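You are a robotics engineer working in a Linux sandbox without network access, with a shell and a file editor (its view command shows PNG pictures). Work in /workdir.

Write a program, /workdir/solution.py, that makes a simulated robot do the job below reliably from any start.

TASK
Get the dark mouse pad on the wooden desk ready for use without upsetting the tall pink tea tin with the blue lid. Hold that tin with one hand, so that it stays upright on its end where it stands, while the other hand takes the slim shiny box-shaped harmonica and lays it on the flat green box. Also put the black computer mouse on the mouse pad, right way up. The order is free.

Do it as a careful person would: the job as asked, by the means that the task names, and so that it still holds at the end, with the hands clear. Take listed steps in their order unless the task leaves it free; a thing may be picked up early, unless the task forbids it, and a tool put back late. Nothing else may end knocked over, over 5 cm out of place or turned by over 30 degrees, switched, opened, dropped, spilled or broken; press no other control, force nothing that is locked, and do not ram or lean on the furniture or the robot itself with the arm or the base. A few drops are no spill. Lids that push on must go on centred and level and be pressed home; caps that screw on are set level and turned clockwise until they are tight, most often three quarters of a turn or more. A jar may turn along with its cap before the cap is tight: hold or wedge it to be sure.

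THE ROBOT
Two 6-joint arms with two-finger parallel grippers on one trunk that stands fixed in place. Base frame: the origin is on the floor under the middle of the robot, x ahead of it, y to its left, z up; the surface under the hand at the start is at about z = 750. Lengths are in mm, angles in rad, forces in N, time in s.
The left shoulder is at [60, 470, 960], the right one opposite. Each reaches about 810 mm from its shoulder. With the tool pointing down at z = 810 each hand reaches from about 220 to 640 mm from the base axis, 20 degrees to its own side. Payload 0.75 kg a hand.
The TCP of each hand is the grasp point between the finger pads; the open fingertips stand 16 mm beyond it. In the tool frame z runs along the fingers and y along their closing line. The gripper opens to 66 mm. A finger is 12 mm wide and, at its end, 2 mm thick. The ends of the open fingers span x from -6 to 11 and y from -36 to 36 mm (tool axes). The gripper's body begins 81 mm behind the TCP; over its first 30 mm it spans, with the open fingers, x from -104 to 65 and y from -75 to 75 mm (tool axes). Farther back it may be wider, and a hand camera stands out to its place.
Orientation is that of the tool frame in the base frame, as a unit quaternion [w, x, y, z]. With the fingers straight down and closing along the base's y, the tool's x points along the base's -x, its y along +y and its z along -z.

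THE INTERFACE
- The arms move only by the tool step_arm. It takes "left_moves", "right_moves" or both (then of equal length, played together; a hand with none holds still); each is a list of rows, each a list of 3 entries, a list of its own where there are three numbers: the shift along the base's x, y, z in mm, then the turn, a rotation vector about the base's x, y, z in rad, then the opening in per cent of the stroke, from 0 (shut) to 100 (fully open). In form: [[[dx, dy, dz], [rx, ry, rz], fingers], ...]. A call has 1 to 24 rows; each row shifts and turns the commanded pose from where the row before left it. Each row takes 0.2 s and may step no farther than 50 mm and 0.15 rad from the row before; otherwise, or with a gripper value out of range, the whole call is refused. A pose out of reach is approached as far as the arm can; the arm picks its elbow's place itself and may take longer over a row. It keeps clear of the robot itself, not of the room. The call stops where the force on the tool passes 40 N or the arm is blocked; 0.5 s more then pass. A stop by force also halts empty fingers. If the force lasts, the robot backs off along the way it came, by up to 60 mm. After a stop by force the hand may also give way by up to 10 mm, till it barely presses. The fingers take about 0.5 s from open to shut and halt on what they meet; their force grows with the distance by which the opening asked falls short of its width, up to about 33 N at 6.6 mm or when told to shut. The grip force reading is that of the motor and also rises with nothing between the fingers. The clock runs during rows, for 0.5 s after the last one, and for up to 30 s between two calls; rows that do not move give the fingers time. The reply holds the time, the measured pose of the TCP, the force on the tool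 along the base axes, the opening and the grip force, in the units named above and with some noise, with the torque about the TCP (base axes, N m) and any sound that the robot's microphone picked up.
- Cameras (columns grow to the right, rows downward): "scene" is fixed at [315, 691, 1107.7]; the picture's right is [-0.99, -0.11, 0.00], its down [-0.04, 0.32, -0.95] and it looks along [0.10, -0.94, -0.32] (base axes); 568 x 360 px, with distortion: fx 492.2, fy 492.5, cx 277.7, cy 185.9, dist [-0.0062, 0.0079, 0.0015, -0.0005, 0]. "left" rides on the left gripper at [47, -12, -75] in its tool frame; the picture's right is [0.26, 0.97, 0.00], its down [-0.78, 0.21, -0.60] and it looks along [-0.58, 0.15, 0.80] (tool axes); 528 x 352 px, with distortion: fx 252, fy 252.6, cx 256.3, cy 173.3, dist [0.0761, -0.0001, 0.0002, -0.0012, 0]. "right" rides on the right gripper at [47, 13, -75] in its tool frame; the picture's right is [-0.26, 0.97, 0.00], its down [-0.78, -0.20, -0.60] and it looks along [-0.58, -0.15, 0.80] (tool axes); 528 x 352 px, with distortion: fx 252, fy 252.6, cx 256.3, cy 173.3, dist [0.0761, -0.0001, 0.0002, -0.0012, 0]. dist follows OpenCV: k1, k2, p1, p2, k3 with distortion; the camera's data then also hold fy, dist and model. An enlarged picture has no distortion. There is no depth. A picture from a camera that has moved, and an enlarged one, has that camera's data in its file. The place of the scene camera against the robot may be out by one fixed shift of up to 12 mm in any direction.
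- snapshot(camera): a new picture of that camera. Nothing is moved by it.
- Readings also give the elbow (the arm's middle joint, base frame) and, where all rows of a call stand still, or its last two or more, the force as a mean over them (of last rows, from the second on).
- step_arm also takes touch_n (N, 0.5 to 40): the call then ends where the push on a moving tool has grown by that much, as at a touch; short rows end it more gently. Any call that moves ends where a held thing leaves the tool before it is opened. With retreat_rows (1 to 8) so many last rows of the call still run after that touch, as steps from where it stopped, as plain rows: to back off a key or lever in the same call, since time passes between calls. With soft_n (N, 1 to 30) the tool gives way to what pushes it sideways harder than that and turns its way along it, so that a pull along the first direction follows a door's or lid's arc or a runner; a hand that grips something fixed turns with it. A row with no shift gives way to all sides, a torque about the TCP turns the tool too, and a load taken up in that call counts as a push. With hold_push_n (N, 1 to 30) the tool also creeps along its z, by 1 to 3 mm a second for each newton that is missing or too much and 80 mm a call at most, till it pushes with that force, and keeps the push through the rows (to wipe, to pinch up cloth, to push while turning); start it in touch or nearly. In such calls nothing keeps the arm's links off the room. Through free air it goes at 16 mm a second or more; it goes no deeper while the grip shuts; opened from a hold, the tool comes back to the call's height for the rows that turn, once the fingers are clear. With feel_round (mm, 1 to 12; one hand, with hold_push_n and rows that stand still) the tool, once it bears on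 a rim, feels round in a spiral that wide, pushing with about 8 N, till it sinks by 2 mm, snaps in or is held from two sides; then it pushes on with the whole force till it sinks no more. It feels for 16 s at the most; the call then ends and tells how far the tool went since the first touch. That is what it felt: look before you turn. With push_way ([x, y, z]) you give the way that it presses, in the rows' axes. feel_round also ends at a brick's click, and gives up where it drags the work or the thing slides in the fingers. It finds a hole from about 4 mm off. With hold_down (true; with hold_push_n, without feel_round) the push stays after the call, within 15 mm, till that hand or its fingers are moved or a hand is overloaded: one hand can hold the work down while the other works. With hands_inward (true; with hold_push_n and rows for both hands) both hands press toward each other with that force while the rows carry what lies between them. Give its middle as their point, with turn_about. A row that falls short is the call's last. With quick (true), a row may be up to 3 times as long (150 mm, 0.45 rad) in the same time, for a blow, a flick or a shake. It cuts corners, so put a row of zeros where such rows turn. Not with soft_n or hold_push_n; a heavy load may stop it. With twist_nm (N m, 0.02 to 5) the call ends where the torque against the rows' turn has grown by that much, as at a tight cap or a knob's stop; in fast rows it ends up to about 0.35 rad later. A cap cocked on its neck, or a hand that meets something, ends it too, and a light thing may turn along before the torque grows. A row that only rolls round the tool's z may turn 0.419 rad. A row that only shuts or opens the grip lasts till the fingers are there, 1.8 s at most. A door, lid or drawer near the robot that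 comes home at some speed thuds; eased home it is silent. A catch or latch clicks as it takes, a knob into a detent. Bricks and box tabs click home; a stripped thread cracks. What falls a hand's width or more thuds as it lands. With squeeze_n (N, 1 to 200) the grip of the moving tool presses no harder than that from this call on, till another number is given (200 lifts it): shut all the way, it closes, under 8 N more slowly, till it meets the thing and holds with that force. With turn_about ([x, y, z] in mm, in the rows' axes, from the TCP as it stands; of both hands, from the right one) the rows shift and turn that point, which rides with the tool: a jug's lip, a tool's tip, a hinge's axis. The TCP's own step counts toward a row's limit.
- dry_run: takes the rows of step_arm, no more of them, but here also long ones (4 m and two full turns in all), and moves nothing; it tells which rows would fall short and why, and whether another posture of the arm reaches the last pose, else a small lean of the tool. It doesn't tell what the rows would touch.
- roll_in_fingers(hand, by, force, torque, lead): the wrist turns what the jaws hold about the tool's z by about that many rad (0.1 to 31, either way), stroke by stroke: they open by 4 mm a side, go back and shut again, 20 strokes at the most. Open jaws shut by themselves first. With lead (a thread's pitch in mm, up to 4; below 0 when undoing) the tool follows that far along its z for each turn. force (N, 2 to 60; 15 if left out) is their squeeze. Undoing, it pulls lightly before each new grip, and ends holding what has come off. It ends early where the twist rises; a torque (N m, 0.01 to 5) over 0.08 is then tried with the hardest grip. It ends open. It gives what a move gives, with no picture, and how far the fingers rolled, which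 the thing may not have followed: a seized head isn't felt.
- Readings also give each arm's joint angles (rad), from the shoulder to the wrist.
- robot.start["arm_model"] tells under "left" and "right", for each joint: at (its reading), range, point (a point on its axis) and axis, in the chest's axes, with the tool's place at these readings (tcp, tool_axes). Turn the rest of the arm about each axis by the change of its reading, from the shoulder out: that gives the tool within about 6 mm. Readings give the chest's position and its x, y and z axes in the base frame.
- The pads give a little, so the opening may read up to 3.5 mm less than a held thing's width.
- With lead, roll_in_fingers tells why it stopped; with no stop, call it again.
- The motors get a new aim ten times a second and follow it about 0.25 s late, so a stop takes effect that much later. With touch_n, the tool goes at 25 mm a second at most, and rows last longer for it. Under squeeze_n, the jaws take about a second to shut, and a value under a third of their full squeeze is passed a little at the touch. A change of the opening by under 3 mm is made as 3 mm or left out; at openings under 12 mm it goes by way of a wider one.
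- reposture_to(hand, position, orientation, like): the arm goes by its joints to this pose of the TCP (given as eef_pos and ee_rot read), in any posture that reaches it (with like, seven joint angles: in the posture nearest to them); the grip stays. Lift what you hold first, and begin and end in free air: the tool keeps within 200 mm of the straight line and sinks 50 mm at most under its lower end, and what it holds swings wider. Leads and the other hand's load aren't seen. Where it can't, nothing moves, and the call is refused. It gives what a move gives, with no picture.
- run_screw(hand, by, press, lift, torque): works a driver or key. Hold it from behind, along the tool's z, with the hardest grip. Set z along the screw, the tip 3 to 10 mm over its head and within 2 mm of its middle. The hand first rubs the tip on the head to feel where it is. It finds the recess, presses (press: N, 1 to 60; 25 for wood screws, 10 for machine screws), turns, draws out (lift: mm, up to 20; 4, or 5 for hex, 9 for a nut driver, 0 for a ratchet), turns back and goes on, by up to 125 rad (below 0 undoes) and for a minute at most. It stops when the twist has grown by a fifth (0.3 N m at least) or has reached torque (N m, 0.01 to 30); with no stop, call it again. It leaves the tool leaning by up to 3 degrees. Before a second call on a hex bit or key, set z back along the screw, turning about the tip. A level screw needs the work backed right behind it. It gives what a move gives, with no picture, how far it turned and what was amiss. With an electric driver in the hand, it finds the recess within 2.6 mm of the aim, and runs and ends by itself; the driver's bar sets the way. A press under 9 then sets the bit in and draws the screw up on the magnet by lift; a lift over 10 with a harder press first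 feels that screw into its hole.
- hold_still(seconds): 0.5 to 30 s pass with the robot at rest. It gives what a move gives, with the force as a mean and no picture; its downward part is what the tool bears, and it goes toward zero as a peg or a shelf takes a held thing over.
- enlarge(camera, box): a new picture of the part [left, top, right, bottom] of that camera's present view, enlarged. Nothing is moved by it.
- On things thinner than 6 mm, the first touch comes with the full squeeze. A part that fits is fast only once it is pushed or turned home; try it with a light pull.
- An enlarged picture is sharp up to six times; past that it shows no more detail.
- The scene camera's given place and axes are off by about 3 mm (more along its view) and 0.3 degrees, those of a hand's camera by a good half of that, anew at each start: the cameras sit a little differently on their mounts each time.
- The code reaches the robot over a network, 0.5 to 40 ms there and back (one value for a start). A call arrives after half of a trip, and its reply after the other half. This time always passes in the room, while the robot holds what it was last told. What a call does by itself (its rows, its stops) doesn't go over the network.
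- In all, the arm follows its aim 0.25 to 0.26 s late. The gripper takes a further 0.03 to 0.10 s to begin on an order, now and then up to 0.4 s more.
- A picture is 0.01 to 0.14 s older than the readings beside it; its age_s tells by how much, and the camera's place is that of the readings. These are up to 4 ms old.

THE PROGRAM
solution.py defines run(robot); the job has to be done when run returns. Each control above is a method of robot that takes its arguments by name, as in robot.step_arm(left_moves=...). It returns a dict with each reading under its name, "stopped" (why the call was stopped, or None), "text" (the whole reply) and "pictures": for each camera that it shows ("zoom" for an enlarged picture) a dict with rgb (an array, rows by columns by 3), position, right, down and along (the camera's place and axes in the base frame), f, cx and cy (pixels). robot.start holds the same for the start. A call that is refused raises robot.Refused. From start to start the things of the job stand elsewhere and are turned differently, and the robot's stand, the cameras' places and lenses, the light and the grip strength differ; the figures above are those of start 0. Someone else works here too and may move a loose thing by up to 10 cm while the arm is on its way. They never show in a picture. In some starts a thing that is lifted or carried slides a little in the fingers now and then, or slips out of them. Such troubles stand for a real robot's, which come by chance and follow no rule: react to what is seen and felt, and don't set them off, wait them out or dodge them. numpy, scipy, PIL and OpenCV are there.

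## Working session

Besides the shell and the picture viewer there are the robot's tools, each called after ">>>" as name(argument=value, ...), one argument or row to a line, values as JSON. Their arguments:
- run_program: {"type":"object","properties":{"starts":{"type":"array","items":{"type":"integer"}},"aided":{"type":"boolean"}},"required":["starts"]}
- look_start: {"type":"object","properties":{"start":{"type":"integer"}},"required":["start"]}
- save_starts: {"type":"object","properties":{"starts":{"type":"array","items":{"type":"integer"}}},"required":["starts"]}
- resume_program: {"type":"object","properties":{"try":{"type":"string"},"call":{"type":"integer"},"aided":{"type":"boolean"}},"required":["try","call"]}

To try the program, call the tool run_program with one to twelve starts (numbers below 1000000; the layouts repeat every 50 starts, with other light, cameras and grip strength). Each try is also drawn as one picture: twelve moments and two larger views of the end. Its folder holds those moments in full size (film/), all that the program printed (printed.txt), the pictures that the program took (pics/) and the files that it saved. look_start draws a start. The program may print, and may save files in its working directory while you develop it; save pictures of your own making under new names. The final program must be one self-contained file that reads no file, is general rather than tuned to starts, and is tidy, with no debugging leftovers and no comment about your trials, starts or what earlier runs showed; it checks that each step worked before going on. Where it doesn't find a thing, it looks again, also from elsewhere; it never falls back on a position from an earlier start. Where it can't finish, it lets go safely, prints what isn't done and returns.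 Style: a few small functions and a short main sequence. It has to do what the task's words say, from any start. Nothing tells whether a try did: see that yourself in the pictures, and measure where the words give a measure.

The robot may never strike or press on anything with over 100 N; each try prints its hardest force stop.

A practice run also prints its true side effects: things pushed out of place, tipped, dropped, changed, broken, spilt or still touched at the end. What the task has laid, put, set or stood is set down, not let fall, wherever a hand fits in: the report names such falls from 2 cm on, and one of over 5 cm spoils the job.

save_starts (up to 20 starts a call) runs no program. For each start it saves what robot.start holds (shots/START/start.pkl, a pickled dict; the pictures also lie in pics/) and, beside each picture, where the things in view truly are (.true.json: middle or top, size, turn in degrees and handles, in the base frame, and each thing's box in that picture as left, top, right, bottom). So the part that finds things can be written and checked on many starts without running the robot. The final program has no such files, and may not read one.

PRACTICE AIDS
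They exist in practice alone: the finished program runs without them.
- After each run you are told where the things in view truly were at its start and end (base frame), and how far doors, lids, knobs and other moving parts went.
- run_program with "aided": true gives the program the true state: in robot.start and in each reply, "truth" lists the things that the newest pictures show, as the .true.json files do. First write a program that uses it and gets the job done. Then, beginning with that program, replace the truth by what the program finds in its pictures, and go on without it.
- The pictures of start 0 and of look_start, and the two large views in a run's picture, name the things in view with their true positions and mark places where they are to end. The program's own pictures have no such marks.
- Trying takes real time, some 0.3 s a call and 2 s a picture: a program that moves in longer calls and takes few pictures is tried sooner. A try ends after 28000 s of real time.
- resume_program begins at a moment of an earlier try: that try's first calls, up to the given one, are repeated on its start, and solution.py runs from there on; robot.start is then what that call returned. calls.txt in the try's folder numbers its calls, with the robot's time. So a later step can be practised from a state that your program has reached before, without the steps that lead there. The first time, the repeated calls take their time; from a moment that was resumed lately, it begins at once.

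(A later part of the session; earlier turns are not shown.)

```bash
cd /workdir; wc -l src/*; cat src/p1_geometry.py
```

```text
  187 src/p1_geometry.py
  143 src/p2_arm.py
  188 src/p3_vision.py
  139 src/p4_survey.py
  446 src/p5_skills.py
   30 src/w2_mouse.py
   29 src/w3_zoom.py
   35 src/w4_roll.py
   38 src/w5_drag.py
   41 src/x0_log.py
   23 src/x1_slack.py
 1299 total
"""Hold the tea tin while the harmonica goes onto the green box, then put the mouse on its pad.

Lengths are in mm and angles in rad. A thing's place is (x, y, z of its underside, yaw).
"""
from itertools import accumulate, product

import cv2
import numpy as np
from scipy.optimize import least_squares
from scipy.spatial.transform import Rotation

RNG = np.random.default_rng(0)
UP = np.array([0., 0, 1])


class Trouble(Exception):
    """A step could not be done."""


# ---------------------------------------------------------------- geometry

def rot(axis, angle):
    """Rotation matrices about the x, y or z axis (0, 1, 2)."""
    angle = np.asarray(angle, float)
    i, j = (axis + 1) % 3, (axis + 2) % 3
    R = np.zeros(angle.shape + (3, 3))
    R[..., axis, axis] = 1
    R[..., i, i] = R[..., j, j] = np.cos(angle)
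    R[..., j, i], R[..., i, j] = np.sin(angle), -np.sin(angle)
    return R


def turn(vector):
    return Rotation.from_rotvec(vector).as_matrix()


def turn_between(start, end):
    return Rotation.from_matrix(end @ start.T).as_rotvec()


def apply(R, v):
    return np.einsum('...ij,...j->...i', R, v)


def length(v):
    return np.sqrt(np.einsum('...i,...i', v, v))


def placed(points, place):
    """Points of a thing's own frame in the base frame."""
    return points @ rot(2, place[3]).T + place[:3]


def optimise(cost, low, high, first=1500, rounds=8):
    """Random search in a box for the row of least cost; cost takes many rows at once."""
    low, high = np.array(low, float), np.array(high, float)
    rows = RNG.uniform(low, high, (first, len(low)))
    costs = cost(rows)
    for spread in np.geomspace(.15, .015, rounds):
        best = np.argsort(costs)[:20]
        tries = np.repeat(rows[best], 12, 0)
        tries = np.clip(tries + RNG.normal(0, spread, tries.shape) * (high - low), low, high)
        rows, costs = np.vstack([rows[best], tries]), np.r_[costs[best], cost(tries)]
    return rows[np.argmin(costs)], costs.min()


# ---------------------------------------------------------------- the robot's build

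SHOULDER = {'left': np.array([60., 470, 960]), 'right': np.array([60., -470, 960])}
JOINT_SIGNS = {'left': np.array([-1, 1, 1, -1, 1, -1]), 'right': np.ones(6)}
UPPER_ARM, FOREARM, HAND = np.array([59.55, 0, 300]), 300., 199.7
JOINT_LOW = np.array([-2.9, -1.7, .65, -2.8, .2, -2.95])
JOINT_HIGH = np.array([2.9, 1.18, 3.0, 2.8, 2.12, 2.95])
FLANGE = rot(1, np.pi / 2)
DOWN = np.diag([-1., 1, -1])
STROKE = 66.
FINGERTIP = np.array([5., 0, 16])


def link_frames(side, q):
    """Axes and origin of upper arm, forearm, wrist, hand and tool for joint angles q."""
    upper = rot(2, q[..., 0]) @ rot(1, q[..., 1])
    elbow = SHOULDER[side] + upper @ UPPER_ARM
    fore = upper @ rot(1, q[..., 2] - np.pi / 2)
    wrist = elbow + FOREARM * fore[..., 0]
    rolled = fore @ rot(0, q[..., 3])
    bent = rolled @ rot(1, q[..., 4])
    tool = bent @ rot(0, q[..., 5]) @ FLANGE
    return [(upper, SHOULDER[side] + 0 * elbow), (fore, elbow), (rolled, wrist), (bent, wrist),
            (tool, wrist + HAND * tool[..., 2])]


def tool_pose(side, q):
    return link_frames(side, q)[-1]


def joints_for(side, R, p):
    """Joint angles for tool poses; a pose out of reach gives an elbow beyond its limit."""
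    w = p - HAND * R[..., 2] - SHOULDER[side]
    upper, kink, far = length(UPPER_ARM), np.arctan2(UPPER_ARM[0], UPPER_ARM[2]), length(w)
    at_shoulder = np.arccos(np.clip((upper**2 + far**2 - FOREARM**2) / (2 * upper * far), -1, 1))
    at_elbow = np.arccos(np.clip((upper**2 + FOREARM**2 - far**2) / (2 * upper * FOREARM), -1, 1))
    q1 = np.arctan2(w[..., 1], w[..., 0])
    q2 = np.arctan2(length(w[..., :2]), w[..., 2]) - at_shoulder - kink
    q3 = np.pi - at_elbow + kink - np.maximum(far - upper - FOREARM, 0) / 100
    M = np.swapaxes(rot(2, q1) @ rot(1, q2 + q3 - np.pi / 2), -1, -2) @ R @ FLANGE.T
    return np.stack([q1, q2, q3, np.arctan2(M[..., 1, 0], -M[..., 2, 0]),
                     np.arccos(np.clip(M[..., 0, 0], -1, 1)), np.arctan2(M[..., 0, 1], M[..., 0, 2])], -1)


def beads(link, start, end, radius, count):
    return [(link, *centre, radius) for centre in np.linspace(start, end, count)]


def arm_balls(opening):
    """Rows of (link, x, y, z, radius) that cover an arm; the last twelve are the ends of the fingers."""
    balls = (beads(0, (0, 0, 120), (0, 0, 300), 30, 5) + beads(0, (55, -24, 300), (55, 24, 300), 33, 2)
             + beads(1, (40, -12, 0), (40, 12, 0), 31, 2) + beads(1, (80, 0, 0), (200, 0, 0), 25, 5)
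             + beads(2, (-75, 0, 0), (0, 0, 0), 34, 4) + beads(3, (25, 0, 12), (50, 0, 12), 35, 2)
             + beads(4, (-5, 0, -120), (-50, 0, -122), 24, 3) + beads(4, (-87, -5, -120), (-87, 5, -120), 28, 2)
             + beads(4, (-8, -65, -88), (-8, 65, -88), 17, 6) + beads(4, (11, -65, -88), (11, 65, -88), 17, 6)
             + beads(4, (54, -12, -86), (54, 12, -86), 16, 2))
    for z, x, out, radius in ((-60, (-17, 19), 17, 14), (-40, (-11, 15), 16, 12), (-20, (-6, 12), 11, 9),
                              (-3, (0, 8), 6, 6), (12, (2, 8), 3, 4)):
        for y in (-opening / 2 - out, opening / 2 + out):
            balls += beads(4, (x[0], y, z), (x[1], y, z), radius, 2)
    return np.array(balls)


def ball_centres(side, q, balls):
    frames = link_frames(side, q)
    return np.concatenate([origin[..., None, :] + balls[balls[:, 0] == link, 1:4] @ np.swapaxes(R, -1, -2)
                           for link, (R, origin) in enumerate(frames)], -2)


# ---------------------------------------------------------------- the desk and its things

DESK, PAD_TOP, BOX_TOP = 750., 753., 761.
SIZE = {'pad': (270, 328, 3), 'box': (105, 105, 11), 'tin': (76, 76, 116),
        'harmonica': (102, 28, 21), 'mouse': (117, 63, 38)}

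# The furniture, in the frame of the room (where the mouse pad was first seen): blocks (two corners) and rods (two ends, radius).
BLOCKS = np.array([[(-177, -620, 0), (245, -343, 398)],      # computer case
                   [(170, -110, 125), (230, 455, 465)],      # monitor
                   [(125, -30, 455), (230, 390, 515)],       # its lamp
                   [(200, -110, 0), (400, 455, 150)],        # what stands under it
                   [(101, -310, 0), (245, -166, 5)],         # coaster
                   [(-50, 160, 0), (105, 490, 40)]], float)  # keyboard
RODS = [((222, -253, 0), (222, -253, 240), 42),              # bottle
        ((-204, 208, 250), (-222, 191, 170), 42),            # microphone
        ((-222, 191, 170), (-235, 183, 105), 26),            # its plug
        ((-187, 229, 155), (-146, 274, 155), 28),            # its boom
        ((-146, 274, 155), (92, 515, 250), 30),
        ((11, 430, 260), (77, 499, 300), 36),
        ((92, 515, 250), (234, 657, 65), 35)]
TRUNK = np.array([(-400, -900, 700), (175, 900, 835)], float)


def block_distance(points, low, high):
    beyond = np.maximum(low - points, points - high)
    return length(np.maximum(beyond, 0)) + np.minimum(beyond.max(-1), 0)


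def rod_distance(points, start, end, radius):
    way = np.subtract(end, start)
    share = np.clip((points - start) @ way / (way @ way), 0, 1)
    return length(points - start - share[..., None] * way) - radius


def thing_distance(points, name, place):
    half, rounding = np.array(SIZE[name]) / 2, min(SIZE[name]) / 6
    own = (points - place[:3]) @ rot(2, place[3]) - half * UP
    return block_distance(own, rounding - half, half - rounding) - rounding


def core(name):
    """Rows of (x, y, z, radius): balls along the middle of a thing that about fill it."""
    long, wide, high = SIZE[name]
    return np.array([(x, 0, high / 2, wide / 2) for x in np.linspace(wide - long, long - wide, 5) / 2])


def room_distance(points, places):
    """Distance from points to the furniture, the robot's trunk and the given things."""
    own = (points - places['room'][:3]) @ rot(2, places['room'][3])
    return np.min([block_distance(own, *block) for block in BLOCKS] + [rod_distance(own, *rod) for rod in RODS]
                  + [block_distance(points, *TRUNK)]
                  + [thing_distance(points, name, at) for name, at in places.items() if name not in ('room', 'pad')], 0)
```

```bash
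cd /workdir; cat src/p2_arm.py
```

```text
# ---------------------------------------------------------------- moving an arm

STILL = (0 * UP, 0 * UP)
NO_LOAD = np.zeros((0, 5))


class Arm:
    """One arm. Its joint angles and poses are the readings corrected by the calibration."""
    SLACK = .021  # the shoulder's friction gives way only once the command leads it by this angle

    def __init__(self, robot, side):
        self.robot, self.side, self.reading, self.opening = robot, side, robot.start, STROKE
        self.error = np.zeros(12)  # joint offsets, then turn and shift of the camera on its mount
        self.other, self.lead, self.bearing, self.load = None, 0, 0, NO_LOAD
        picture, (R, p) = robot.start['pictures'][side], self.pose()
        axes = np.array([picture['right'], picture['down'], picture['along']]).T
        self.mount = Rotation.from_matrix(R.T @ axes).as_matrix(), R.T @ (picture['position'] - p)

    def read(self, name):
        return np.array(self.reading[f'{self.side}_{name}'])

    def read_joints(self):
        return np.delete(self.read('joint angles'), 2) * JOINT_SIGNS[self.side]

    def joints(self):
        return self.read_joints() + self.error[:6]

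    def pose(self):
        return tool_pose(self.side, self.joints())

    def step(self, rows, **options):
        """Plays rows of (shift, turn); tells whether all of them ran.

        A stop takes the lead from both arms, so an arm that is to keep bearing down takes that up again.
        """
        if self.other.bearing and not self.other.lead:
            self.other.press(self.other.bearing)
        parts = [int(max(length(shift) / 48, length(spin) / .14)) + 1 for shift, spin in rows]
        rows = [[(shift / count).tolist(), (spin / count).tolist(), 100 * float(self.opening) / STROKE]
                for (shift, spin), count in zip(rows, parts) for _ in range(count)]
        for first in range(0, len(rows), 24):
            moves = {f'{self.side}_moves': rows[first:first + 24]}
            self.reading = self.other.reading = self.robot.step_arm(**moves, **options)
            if self.reading['stopped']:
                self.lead = self.other.lead = 0
                return False
        return True

    def follow(self, path, pace=28):
        """Goes through a list of joint angles, by about pace mm a row; tells whether nothing stopped it."""
        q = densely(np.vstack([self.joints(), *path]), .002) - self.error[:6]
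        leads = list(accumulate(8 * np.diff(q[:, 1]), lambda lead, more: np.clip(lead + more, -self.SLACK, self.SLACK),
                                initial=self.lead))
        q[:, 1] += leads
        self.lead = leads[-1]
        R, p = tool_pose(self.side, q)
        time = np.r_[0, np.cumsum(np.maximum(length(np.diff(p, axis=0)), 250 * np.abs(np.diff(q, axis=0)).sum(1)))]
        marks = np.abs(time - np.linspace(0, time[-1], int(time[-1] / pace) + 2)[:, None]).argmin(1)
        return self.step([(p[b] - p[a], turn_between(R[a], R[b])) for a, b in zip(marks, marks[1:])] + [STILL])

    def settle(self, R, p, within, pace=14):
        """Goes straight to a pose and makes up for what the soft joints leave short; tells whether it got there."""
        for _ in range(4):
            now_R, now_p = self.pose()
            if length(p - now_p) < within and length(turn_between(now_R, R)) < within / 75:
                break
            if not self.follow([joints_for(self.side, R, np.linspace(now_p, p, 6)[1:])], pace):
                break
        return length(p - self.pose()[1]) < 2 * within

    def press(self, depth):
        """Bears down by the soft shoulder alone, about half a newton a millimetre; tells how far the tool sank."""
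        q, p = self.joints(), self.pose()[1]
        q[1] += depth / length(p - SHOULDER[self.side])
        if self.follow([q], 3):
            self.lead += q[1] - self.joints()[1]
        return p[2] - self.pose()[1][2]

    def grip(self, opening, **options):
        self.opening = opening
        return self.step([STILL] * 3, **options)

    def clearance(self, q, places, opening=STROKE, other_q=None, low=False):
        """Room in mm round the arm and its load at q; below zero also where a joint is beyond its limit.

        With low, the ends of the fingers and the load may come down to the desk.
        """
        balls, other = np.vstack([arm_balls(opening), self.load]), arm_balls(STROKE)
        centres = ball_centres(self.side, q, balls)
        others = ball_centres(self.other.side, self.other.joints() if other_q is None else other_q, other)
        apart = np.sqrt(np.maximum((centres**2).sum(-1)[..., None] - 2 * centres @ others.T + (others**2).sum(-1), 0))
        gaps = np.minimum(room_distance(centres, places), (apart - other[:, 4]).min(-1) - 15) - balls[:, 4]
        above = (centres[..., 2] - balls[:, 4])[..., :-12 - len(self.load) if low else None] - PAD_TOP + 6
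        joint_room = np.minimum(q - JOINT_LOW, JOINT_HIGH - q).min(-1)
        return np.minimum(np.minimum(gaps.min(-1), above.min(-1)), np.where(joint_room > 0, np.inf, 300 * joint_room))

    def travel(self, goal, places):
        """Goes round the obstacles to the joint angles goal."""
        for _ in range(4):
            if self.follow(route(self.joints(), goal, lambda q: self.clearance(q, places))):
                return
        raise Trouble(f'the {self.side} arm is blocked')


def densely(path, step):
    return np.vstack([np.linspace(a, b, int(np.abs(b - a).max() / step) + 2) for a, b in zip(path, path[1:])])


def route(start, goal, clearance):
    """A short path in joint space, by two random trees; only its ends may pass close to things."""
    ends, spare = np.array([start, goal]), clearance(np.array([start, goal])) - 3

    def free_part(a, b):
        q = densely([a, b], .03)
        need = np.minimum(wanted, (spare + 40 * length(q[:, None] - ends)).min(1))
        return q[np.cumprod(clearance(q) >= need) > 0]

    def free(a, b):
        part = free_part(a, b)
        return len(part) and np.allclose(part[-1], b)

    wanted, trees = 30, [[[start]], [[goal]]]
    if free(start, goal):
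        return [goal]
    for count in range(2400):
        wanted = 30 - count / 100
        tree, opposite = trees[count % 2], trees[1 - count % 2]
        aim = np.clip(start + (goal - start) * RNG.random() + RNG.normal(0, .5, 6), JOINT_LOW, JOINT_HIGH)
        branch = min(tree, key=lambda path: length(path[-1] - aim))
        part = free_part(branch[-1], aim)
        if len(part) > 2:
            tree.append(branch + [part[-2]])
            other = min(opposite, key=lambda path: length(path[-1] - part[-2]))
            if free(part[-2], other[-1]):
                path = densely((tree[-1] + other[::-1])[::-1 if count % 2 else 1], .1)
                for _ in range(80):
                    a, b = sorted(RNG.choice(len(path), 2, replace=False))
                    if free(path[a], path[b]):
                        path[a:b + 1] = np.linspace(path[a], path[b], b + 1 - a)
                return path
    raise Trouble('there is no free way for the arm')
```

```bash
cd /workdir; cat src/p3_vision.py
```

```text
# ---------------------------------------------------------------- finding things in pictures

def slab(name, corner, heights):
    """Corner points of a block with rounded upright edges."""
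    angles = np.linspace(0, np.pi / 2, 5)
    quarter = np.array(SIZE[name][:2]) / 2 - corner + corner * np.c_[np.cos(angles), np.sin(angles)]
    return np.array([(sx * x, sy * y, z) for x, y in quarter for sx in (1, -1) for sy in (1, -1) for z in heights])


def mouse_shell():
    """Points on the mouse, front toward +x, from (x, half width, height) of its cross sections."""
    sections = [(-58.5, 4, 7), (-56, 12, 14), (-50, 20, 23), (-42, 25.3, 30), (-32, 28.5, 35), (-20, 29.8, 38),
                (-8, 29.5, 38), (8, 28.5, 37), (26, 27, 33), (44, 25.3, 26), (53, 24, 21), (58.5, 18, 15)]
    profile = [(1, .02), (1, .14), (.97, .45), (.85, .7), (.63, .9), (0, 1)]
    return np.array([(x, side * y * half, z * top) for x, half, top in sections for y, z in profile for side in (1, -1)])


# Of the harmonica only the top cover shows: its sides mirror what it lies on.
SHAPE = {'pad': slab('pad', 9, [2]), 'box': slab('box', 1, [0, 11]), 'tin': slab('tin', 15, [1, 115]),
         'harmonica': slab('harmonica', 1, [20]) * (.96, .9, 1), 'mouse': mouse_shell()}
RIM_HEIGHT = {'pad': 2, 'box': 9, 'tin': 112, 'harmonica': 20, 'mouse': 14}
# Weights on the logarithms of red, green and blue that make a thing stand out from the desk and the pad.
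TINT = {'pad': (-1.3, 0, .2), 'box': (-2, 2, 0), 'tin': (-1, -1.5, 2.8), 'harmonica': (-1.7, -1.8, 3.7),
        'mouse': (-3.3, 0, 2.7)}
TINT_ON_WOOD = {**TINT, 'mouse': (-1.5, 0, .7)}
FINGER = np.array([(x, y, z) for z, xs, ys in ((18, (-3, 12), (-1, 4)), (-58, (-30, 30), (5, 30)))
                   for x in xs for y in ys], float)


def sample(image, pixels):
    flat = pixels.reshape(len(pixels), -1, 2).astype(np.float32)
    return cv2.remap(image, flat, None, cv2.INTER_LINEAR).reshape(pixels.shape[:-1] + image.shape[2:])


class View:
    """A new picture from a hand's camera."""

    def __init__(self, arm):
        picture = arm.robot.snapshot(camera=arm.side)['pictures'][arm.side]
        self.arm, self.q = arm, arm.read_joints()
        self.focal, self.centre = np.array([picture['f'], picture.get('fy', picture['f'])]), [picture['cx'], picture['cy']]
        self.distortion = picture.get('dist', np.zeros(5))
        self.colour = np.log(cv2.GaussianBlur(picture['rgb'].astype(np.float32), (0, 0), .8) + 6)
        self.open = np.zeros(self.colour.shape[:2], np.float32)
        self.open[2:-2, 2:-2] = 1
        R, p = arm.pose()
        for side in (1, -1):
            finger = (FINGER + (0, arm.read('grip_width') / 2, 0)) * (1, side, 1)
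            cv2.fillConvexPoly(self.open, cv2.convexHull(self.project(p + finger @ R.T).astype(np.int32)), 0)

    def camera(self, error=None):
        error = self.arm.error if error is None else error
        R, p = tool_pose(self.arm.side, self.q + error[:6])
        return R @ turn(error[6:9]) @ self.arm.mount[0], p + R @ (self.arm.mount[1] + error[9:])

    def project(self, points, error=None):
        R, eye = self.camera(error)
        ahead = (points - eye) @ R
        flat = ahead[..., :2] / np.maximum(ahead[..., 2:], 1)
        square = np.minimum((flat**2).sum(-1, keepdims=True), 2)
        return flat * (1 + self.distortion[0] * square + self.distortion[1] * square**2) * self.focal + self.centre

    def shows(self, points, blockers):
        """Which points are in the picture and hidden neither by the fingers nor by the blockers."""
        seen = sample(self.open, self.project(points)) > .99
        if blockers:
            rays = points + np.geomspace(.01, .9, 14)[:, None, None] * (self.camera()[1] - points)
            seen &= room_distance(rays, blockers).min(0) > 2
        return seen

    def tinted(self, name, height):
        return self.colour @ np.float32((TINT_ON_WOOD if height < PAD_TOP else TINT)[name])


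def rim(flat, points, spacing):
    """Evenly spaced points round the hull of flat, with the hull's outward normals there."""
    hull = cv2.convexHull(flat.astype(np.float32), returnPoints=False).ravel()
    hull = np.r_[hull, hull[0]]
    sides = np.diff(flat[hull], axis=0)
    run = np.r_[0, np.cumsum(length(sides))]
    at = np.linspace(0, run[-1], int(np.clip(run[-1] / spacing, 24, 160)), endpoint=False)
    along = sides[np.searchsorted(run, at, 'right') - 1]
    return (np.array([np.interp(at, run, column) for column in points[hull].T]).T,
            along[:, ::-1] * (1, -1) / length(along)[:, None])


class Outline:
    """The visible outline of a thing in a view, and the contrast across it when moved out by OFFSETS pixels."""
    OFFSETS = np.arange(-50, 50.1, .5)

    def __init__(self, view, name, place, places):
        R, eye = view.camera()
        ahead = (placed(SHAPE[name], place) - eye) @ R
        points, normals = rim(view.focal * ahead[:, :2] / np.maximum(ahead[:, 2:], 1), SHAPE[name], 5)
        blockers = {other: at for other, at in places.items() if other != name}
        seen = view.shows(placed(points, place), blockers) & (ahead[:, 2].min() > 20)
        self.view, self.points, self.normals, self.share = view, points[seen], normals[seen], seen.mean()
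        self.pixels = view.project(placed(self.points, place))
        if seen.any():
            lines = self.pixels[:, None] + self.OFFSETS[:, None] * self.normals[:, None]
            tint, clear = sample(view.tinted(name, place[2]), lines), sample(view.open, lines) > .99
            step = (np.roll(tint, 3, 1) - np.roll(tint, -3, 1)) * np.roll(clear, 3, 1) * np.roll(clear, -3, 1)
            self.contrast = np.tanh(step / .5)

    def shift(self, place, error=None):
        """How many pixels outward the outline of a thing at place lies."""
        return ((self.view.project(placed(self.points, place), error) - self.pixels) * self.normals).sum(-1)

    def edges(self, around, window):
        """The likeliest edge near the given offsets, and its strength."""
        weighted = self.contrast * np.exp(-.5 * ((self.OFFSETS - around[:, None]) / window)**2)
        return self.OFFSETS[weighted.argmax(1)], np.maximum(weighted.max(1), 0)


def outlines(name, place, views, places):
    return [line for line in (Outline(view, name, place, places) for view in views) if line.share > .12]


def fit(name, place, views, places, reach):
    """Moves place by up to about reach mm to where the outline has most contrast; gives it and that contrast."""
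    quality = 0
    for span in (reach, reach / 3, 2):
        lines = outlines(name, place, views, places)
        if not lines:
            return place, 0
        steps = np.diag([1, 1, 0, 1.6 / SIZE[name][0]])[[0, 1, 3]]
        slopes = np.vstack([np.array([line.shift(place + step) for step in steps]).T for line in lines])
        contrast = cv2.GaussianBlur(np.vstack([line.contrast for line in lines]), (31, 1), .5 + span / 5)

        def cost(moves):
            columns = (moves @ slopes.T - Outline.OFFSETS[0]) * 2
            return -sample(contrast, np.dstack(np.broadcast_arrays(columns, np.arange(len(slopes))))).mean(1)

        move, least = optimise(cost, [-span] * 3, [span] * 3, 800, 4)
        place, quality = place + move @ steps, -least
    return place, quality


def candidates(name, height, views, places, middle, half):
    """The likeliest places of a thing in a patch of desk, from the views laid flat at the height of its rim."""
    cell = 6 if name == 'pad' else 3
    border = int(length(np.array(SIZE[name][:2])) / 2 / cell) + 2
    axes = [m + cell * np.arange(-int(h / cell) - border, int(h / cell) + border + 1) for m, h in zip(middle, half)]
    grid = np.stack(np.meshgrid(*axes, [height + RIM_HEIGHT[name]], indexing='ij'), -1)[:, :, 0]
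    total, count = 0, .5
    for view in views:
        pixels = view.project(grid)
        seen = cv2.erode(np.uint8(sample(view.open, pixels) > .99), np.ones((5, 5)))
        slope = np.array(np.gradient(cv2.GaussianBlur(sample(view.tinted(name, height), pixels), (0, 0), .7)))
        total, count = total + seen * slope / np.hypot(np.hypot(*slope), .15), count + seen
    slope = np.array([cv2.GaussianBlur(part / count, (0, 0), 1) for part in total])
    points, normals = rim(SHAPE[name][:, :2], SHAPE[name], 2 * cell)
    yaws = np.radians({'pad': np.arange(-9, 10, 3), 'box': np.arange(0, 90, 5), 'tin': np.arange(0, 90, 8),
                       'harmonica': np.arange(0, 180, 6), 'mouse': np.arange(0, 360, 8)}[name])
    rows, columns = np.array(grid.shape[:2]) - 2 * border
    score = np.zeros((len(yaws), rows, columns))
    for layer, R in zip(score, rot(2, yaws)):
        for (i, j), normal in zip(np.rint((points @ R.T)[:, :2] / cell).astype(int) + border, normals @ R[:2, :2].T):
            layer -= np.tensordot(normal, slope[:, i:i + rows, j:j + columns], 1)
    found = []
    for _ in range(4):
        k, i, j = np.unravel_index(score.argmax(), score.shape)
        found.append(np.array([axes[0][i + border], axes[1][j + border], height, yaws[k]]))
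        score[:, max(i - 6, 0):i + 7, max(j - 6, 0):j + 7] = -np.inf
    return found


def calibrate(arms, views, places):
    """Fits the arms' joint offsets, the cameras' mounts and the pad's place to the pad's edges in all views."""
    usual = np.tile(np.r_[np.full(6, .05), np.full(3, .005), np.full(3, 1.8)], 2)
    rough, _ = fit('pad', places['pad'], views[-1:], places, 45)
    for window in (5, 3, 1.5):
        pad, lines = places['pad'], outlines('pad', places['pad'], views, places)
        edges = [line.edges(line.shift(rough if window == 5 and line.view is views[-1] else pad), window)
                 for line in lines]

        def misfit(v):
            errors = dict(zip(arms, np.split(v[:24] * usual, 2)))
            place = pad + (v[24], v[25], 0, v[26] / 100)
            gaps = np.concatenate([(line.shift(place, errors[line.view.arm]) - offset) * strength
                                   for line, (offset, strength) in zip(lines, edges)])
            return np.r_[gaps / (1 + (gaps / window * 2)**2)**.25 / 1.5, v[:24], v[24:26] / 100, place[3] / .02]

        v = least_squares(misfit, np.r_[np.concatenate([arm.error for arm in arms]) / usual, 0, 0, 0], max_nfev=12).x
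        arms[0].error, arms[1].error = np.split(v[:24] * usual, 2)
        places['room'] = places['pad'] = pad + (v[24], v[25], 0, v[26] / 100)
```

```bash
cd /workdir; cat src/p4_survey.py; cat src/x0_log.py
```

```text
# ---------------------------------------------------------------- looking

def aimed(azimuth, lean, roll):
    """Tool axes that lean from straight down toward an azimuth and are rolled about the vertical."""
    return rot(2, azimuth) @ rot(1, -lean) @ rot(2, roll - azimuth) @ DOWN


def viewpoint(arm, target, distance, wrist_roll, places):
    """Joint angles from which the camera sees target over the fingers, as steeply as may be."""
    sight = arm.mount[0] @ [0, -.33, .94]
    blockers = {name: at for name, at in places.items() if name == 'room' or length(at[:2] - target[:2]) > 40}

    def joints(v):
        R = aimed(v[:, 0], v[:, 1], v[:, 2])
        eye = target - (R @ sight) * v[:, 3:]
        return joints_for(arm.side, R, eye - R @ arm.mount[1]), eye

    def cost(v):
        q, eye = joints(v)
        hidden = np.minimum(room_distance(np.linspace(eye, target, 10)[:-1], blockers).min(0) - 25, 0)
        return (np.minimum(arm.clearance(q, places) - 35, 0)**2 / 10 + hidden**2 / 100 + 10 * np.maximum(.85 - q[:, 2], 0)
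                + 12 * (1 - (eye[:, 2] - target[2]) / v[:, 3]) + ((v[:, 3] - distance) / 60)**2
                + 2 * (q[:, 5] - wrist_roll)**2)

    best, _ = optimise(cost, [-4, 0, -4, .7 * distance], [4, 1, 4, 1.3 * distance])
    return joints(best[None])[0][0]


LOOKOUTS = [(aimed(way, .35, way), np.array([255., -100, 1080])) for way in (.5, .9, .1)]
REST = {'left': np.array([.2, -.7, 2.1, 0, 1.6, 0]), 'right': np.array([1., -.6, 2.1, 0, 1.6, 0])}
# Views of the pad, by point looked at (pad's frame), distance and roll of the wrist.
SURVEY = {'right': [((0, -40), 400, 1.4), ((-60, -230), 330, .6), ((20, -40), 330, -.6), ((0, -20), 400, -1.7),
                    ((0, -200), 280, -2.6)],
          'left': [((0, 0), 400, 0), ((0, 20), 360, 1.5), ((0, 0), 330, -1.5)]}
PLAINLY_SEEN = {'pad': .4, 'box': .6, 'tin': .5, 'harmonica': .5, 'mouse': .38}


class Desk:
    """What the robot knows of the desk: where the things are, and the views that show them there."""

    def __init__(self, robot):
        self.left, self.right = Arm(robot, 'left'), Arm(robot, 'right')
        self.left.other, self.right.other = self.right, self.left
        self.places, self.views = {}, []

    def without(self, *names):
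        return {name: at for name, at in self.places.items() if name not in names}

    def height_under(self, name, xy):
        """The height of the surface that a thing at xy rests on."""
        for below, top in (('box', BOX_TOP), ('pad', PAD_TOP)):
            if name not in (below, 'pad') and below in self.places:
                if thing_distance(np.r_[xy, top - 1], below, self.places[below]) < 0:
                    return top
        return DESK

    def find_pad(self):
        for R, p in LOOKOUTS:
            self.right.follow([joints_for('right', R, p)])
            self.views = [View(self.right)]
            place, quality = max((fit('pad', at, self.views, {}, 25)
                                  for at in candidates('pad', DESK, self.views, {}, (520, 80), (170, 260))),
                                 key=lambda found: found[1])
            if quality > PLAINLY_SEEN['pad']:
                self.places['room'] = self.places['pad'] = place
                return calibrate([self.left, self.right], self.views, self.places)
        raise Trouble('the mouse pad is not to be seen')

    def look_at(self, arm, target, distance, wrist_roll):
        arm.travel(viewpoint(arm, target, distance, wrist_roll, self.places), self.places)
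        return View(arm)

    def plausible(self, name, place, views):
        """A thing is in no other, shows enough of its outline, and is not the stripe that is printed on the box."""
        rest = self.without(name)
        inside = name != 'pad' and room_distance(placed(core(name)[:, :3], place), rest).min() < 0
        stripe = place[2] >= BOX_TOP and abs(np.sin(2 * (place[3] - rest['box'][3]))) < .3
        return not (inside or stripe) and sum(line.share for line in outlines(name, place, views, rest)) > .6

    def search(self, name, views):
        """Searches the pad and the desk beside it; tells whether the thing was plainly seen."""
        found, rest = [(None, 0)], self.without(name)
        for at in candidates(name, PAD_TOP, views, rest, self.places['room'][:2] + (-45, -85), (190, 250)):
            at[2] = self.height_under(name, at[:2])
            for heading in (0, np.pi) if name == 'mouse' else (0,):
                place, quality = fit(name, at + (0, 0, 0, heading), views, rest, 10)
                if self.plausible(name, place, views):
                    found.append((place, quality))
        place, quality = max(found, key=lambda entry: entry[1])
        note(f'search {name}', place, quality, [round(float(f[1]), 2) for f in found])
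        if quality > PLAINLY_SEEN[name]:
            self.places[name] = place
        return quality > PLAINLY_SEEN[name]

    def survey(self):
        """Finds the pad, calibrates both arms on it and finds the things."""
        self.find_pad()
        for arm in (self.right, self.left):
            self.search('tin', self.views)
            arm.other.travel(REST[arm.other.side], self.places)
            for spot, distance, wrist_roll in SURVEY[arm.side]:
                self.views.append(self.look_at(arm, placed(np.r_[spot, 0.], self.places['pad']), distance, wrist_roll))
                calibrate([self.left, self.right], self.views, self.places)
        for name in ('tin', 'box', 'mouse', 'harmonica'):
            if not self.search(name, self.views):
                self.find_again(name, self.right)

    def find_again(self, name, arm):
        """Looks for a thing afresh, first where it was last, then over the whole desk."""
        spots = [placed(np.r_[spot, 0.], self.places['room']) for spot in ((0, -20), (-50, -230))] * 2
        if name in self.places:
            spots = [self.places[name][:3]] * 2 + spots
        views = []
        for count, spot in enumerate(spots):
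            views.append(self.look_at(arm, spot, 320, (-.8, .8, -2, 2)[count % 4]))
            if count % 2 and self.search(name, views):
                return
        raise Trouble(f'the {name} is not to be seen')

    def still_there(self, name, view):
        """Whether a close view shows the thing about where it was; if so, its place is refined across the line of sight."""
        before = self.places[name]
        place, quality = fit(name, before, [view], self.places, 14)
        move, sight = place - before, before[:3] - view.camera()[1]
        move[:2] -= sight[:2] * (move[:3] @ sight) / (sight @ sight)
        note(f'close {name}', place - before, move[:2], quality, Outline(view, name, before, self.places).share)
        if quality < PLAINLY_SEEN[name] or length(move[:2]) > 12:
            return False
        self.places[name] = before + move
        return True

    def locate(self, name):
        """Looks at a thing that has been moved, or searches for it if it is not where it should be."""
        self.places[name][2] = self.height_under(name, self.places[name][:2])
        view = self.look_at(self.right, self.places[name][:3], max(280, 1.4 * SIZE[name][0]), self.right.joints()[5])
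        if not self.still_there(name, view):
            self.find_again(name, self.right)


# ---- development log
import pickle, time
np.set_printoptions(precision=2, suppress=True, linewidth=200)
LOG = {'views': [], 'notes': []}
def note(*a):
    LOG['notes'].append((len(LOG['views']), a)); open('notes.txt', 'a').write(' '.join(['[%d]' % len(LOG['views'])] + [('%.2f' % x if isinstance(x, (float, np.floating)) else str(x)) for x in a]) + '\n')
_init = View.__init__
def _logged(self, arm):
    robot = arm.robot; got = {}
    class Tap:
        def snapshot(s, camera):
            got['r'] = robot.snapshot(camera=camera); return got['r']
    arm.robot = Tap(); _init(self, arm); arm.robot = robot
    LOG['views'].append((arm.side, arm.read_joints(), arm.other.read_joints(), float(arm.read('grip_width')), got['r']['pictures'][arm.side]))
    LOG.setdefault('state', []).append(({k: v.copy() for k, v in LOG['desk'].places.items()}, arm.error.copy(), got['r'].get('truth'), arm.reading['t']))
View.__init__ = _logged
_step = Arm.step
def _logstep(self, rows, **o):
    before = tool_pose(self.side, self.read_joints()); ok = _step(self, rows, **o); r = self.reading
    T = {t['name']: (t.get('centre', t.get('top')), t.get('yaw'), t.get('tilt')) for t in r.get('truth') or [] if t['name'] in ('tea tin', 'harmonica', 'wireless mouse', 'green string box', 'mouse pad')}
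    T.update({t['name']: t['now'] for t in r.get('truth') or [] if abs(t.get('now', 0)) > .05})
    LOG.setdefault('steps', []).append(dict(side=self.side, t=r['t'], n=len(rows), shift=np.sum([a for a, b in rows], 0), spin=np.sum([b for a, b in rows], 0), before=before, after=tool_pose(self.side, self.read_joints()), pose=self.pose(), opening=self.opening, o=o, truth=T, views=len(LOG['views']),
        r={k: v for k, v in r.items() if k not in ('text', 'truth', 'pictures')}))
    if not ok: note('STOP', self.side, self.reading['t'], self.reading['stopped'][:100], self.read('wrist_force'), self.joints())
    return ok
Arm.step = _logstep
_dinit = Desk.__init__
def _d(self, robot):
    _dinit(self, robot); LOG['desk'] = self
Desk.__init__ = _d
_run = run
def run(robot):
    try: _run(robot)
    except Trouble as e: print('TROUBLE', e); LOG['trouble'] = e
    finally:
        d = LOG['desk']
        pickle.dump((robot.start, None, None, LOG['views']), open('log.pkl', 'wb'))
        pickle.dump(LOG.get('steps'), open('steps.pkl', 'wb'))
        pickle.dump((LOG.get('state'), d.places, d.left.error, d.right.error), open('state.pkl', 'wb'))
```

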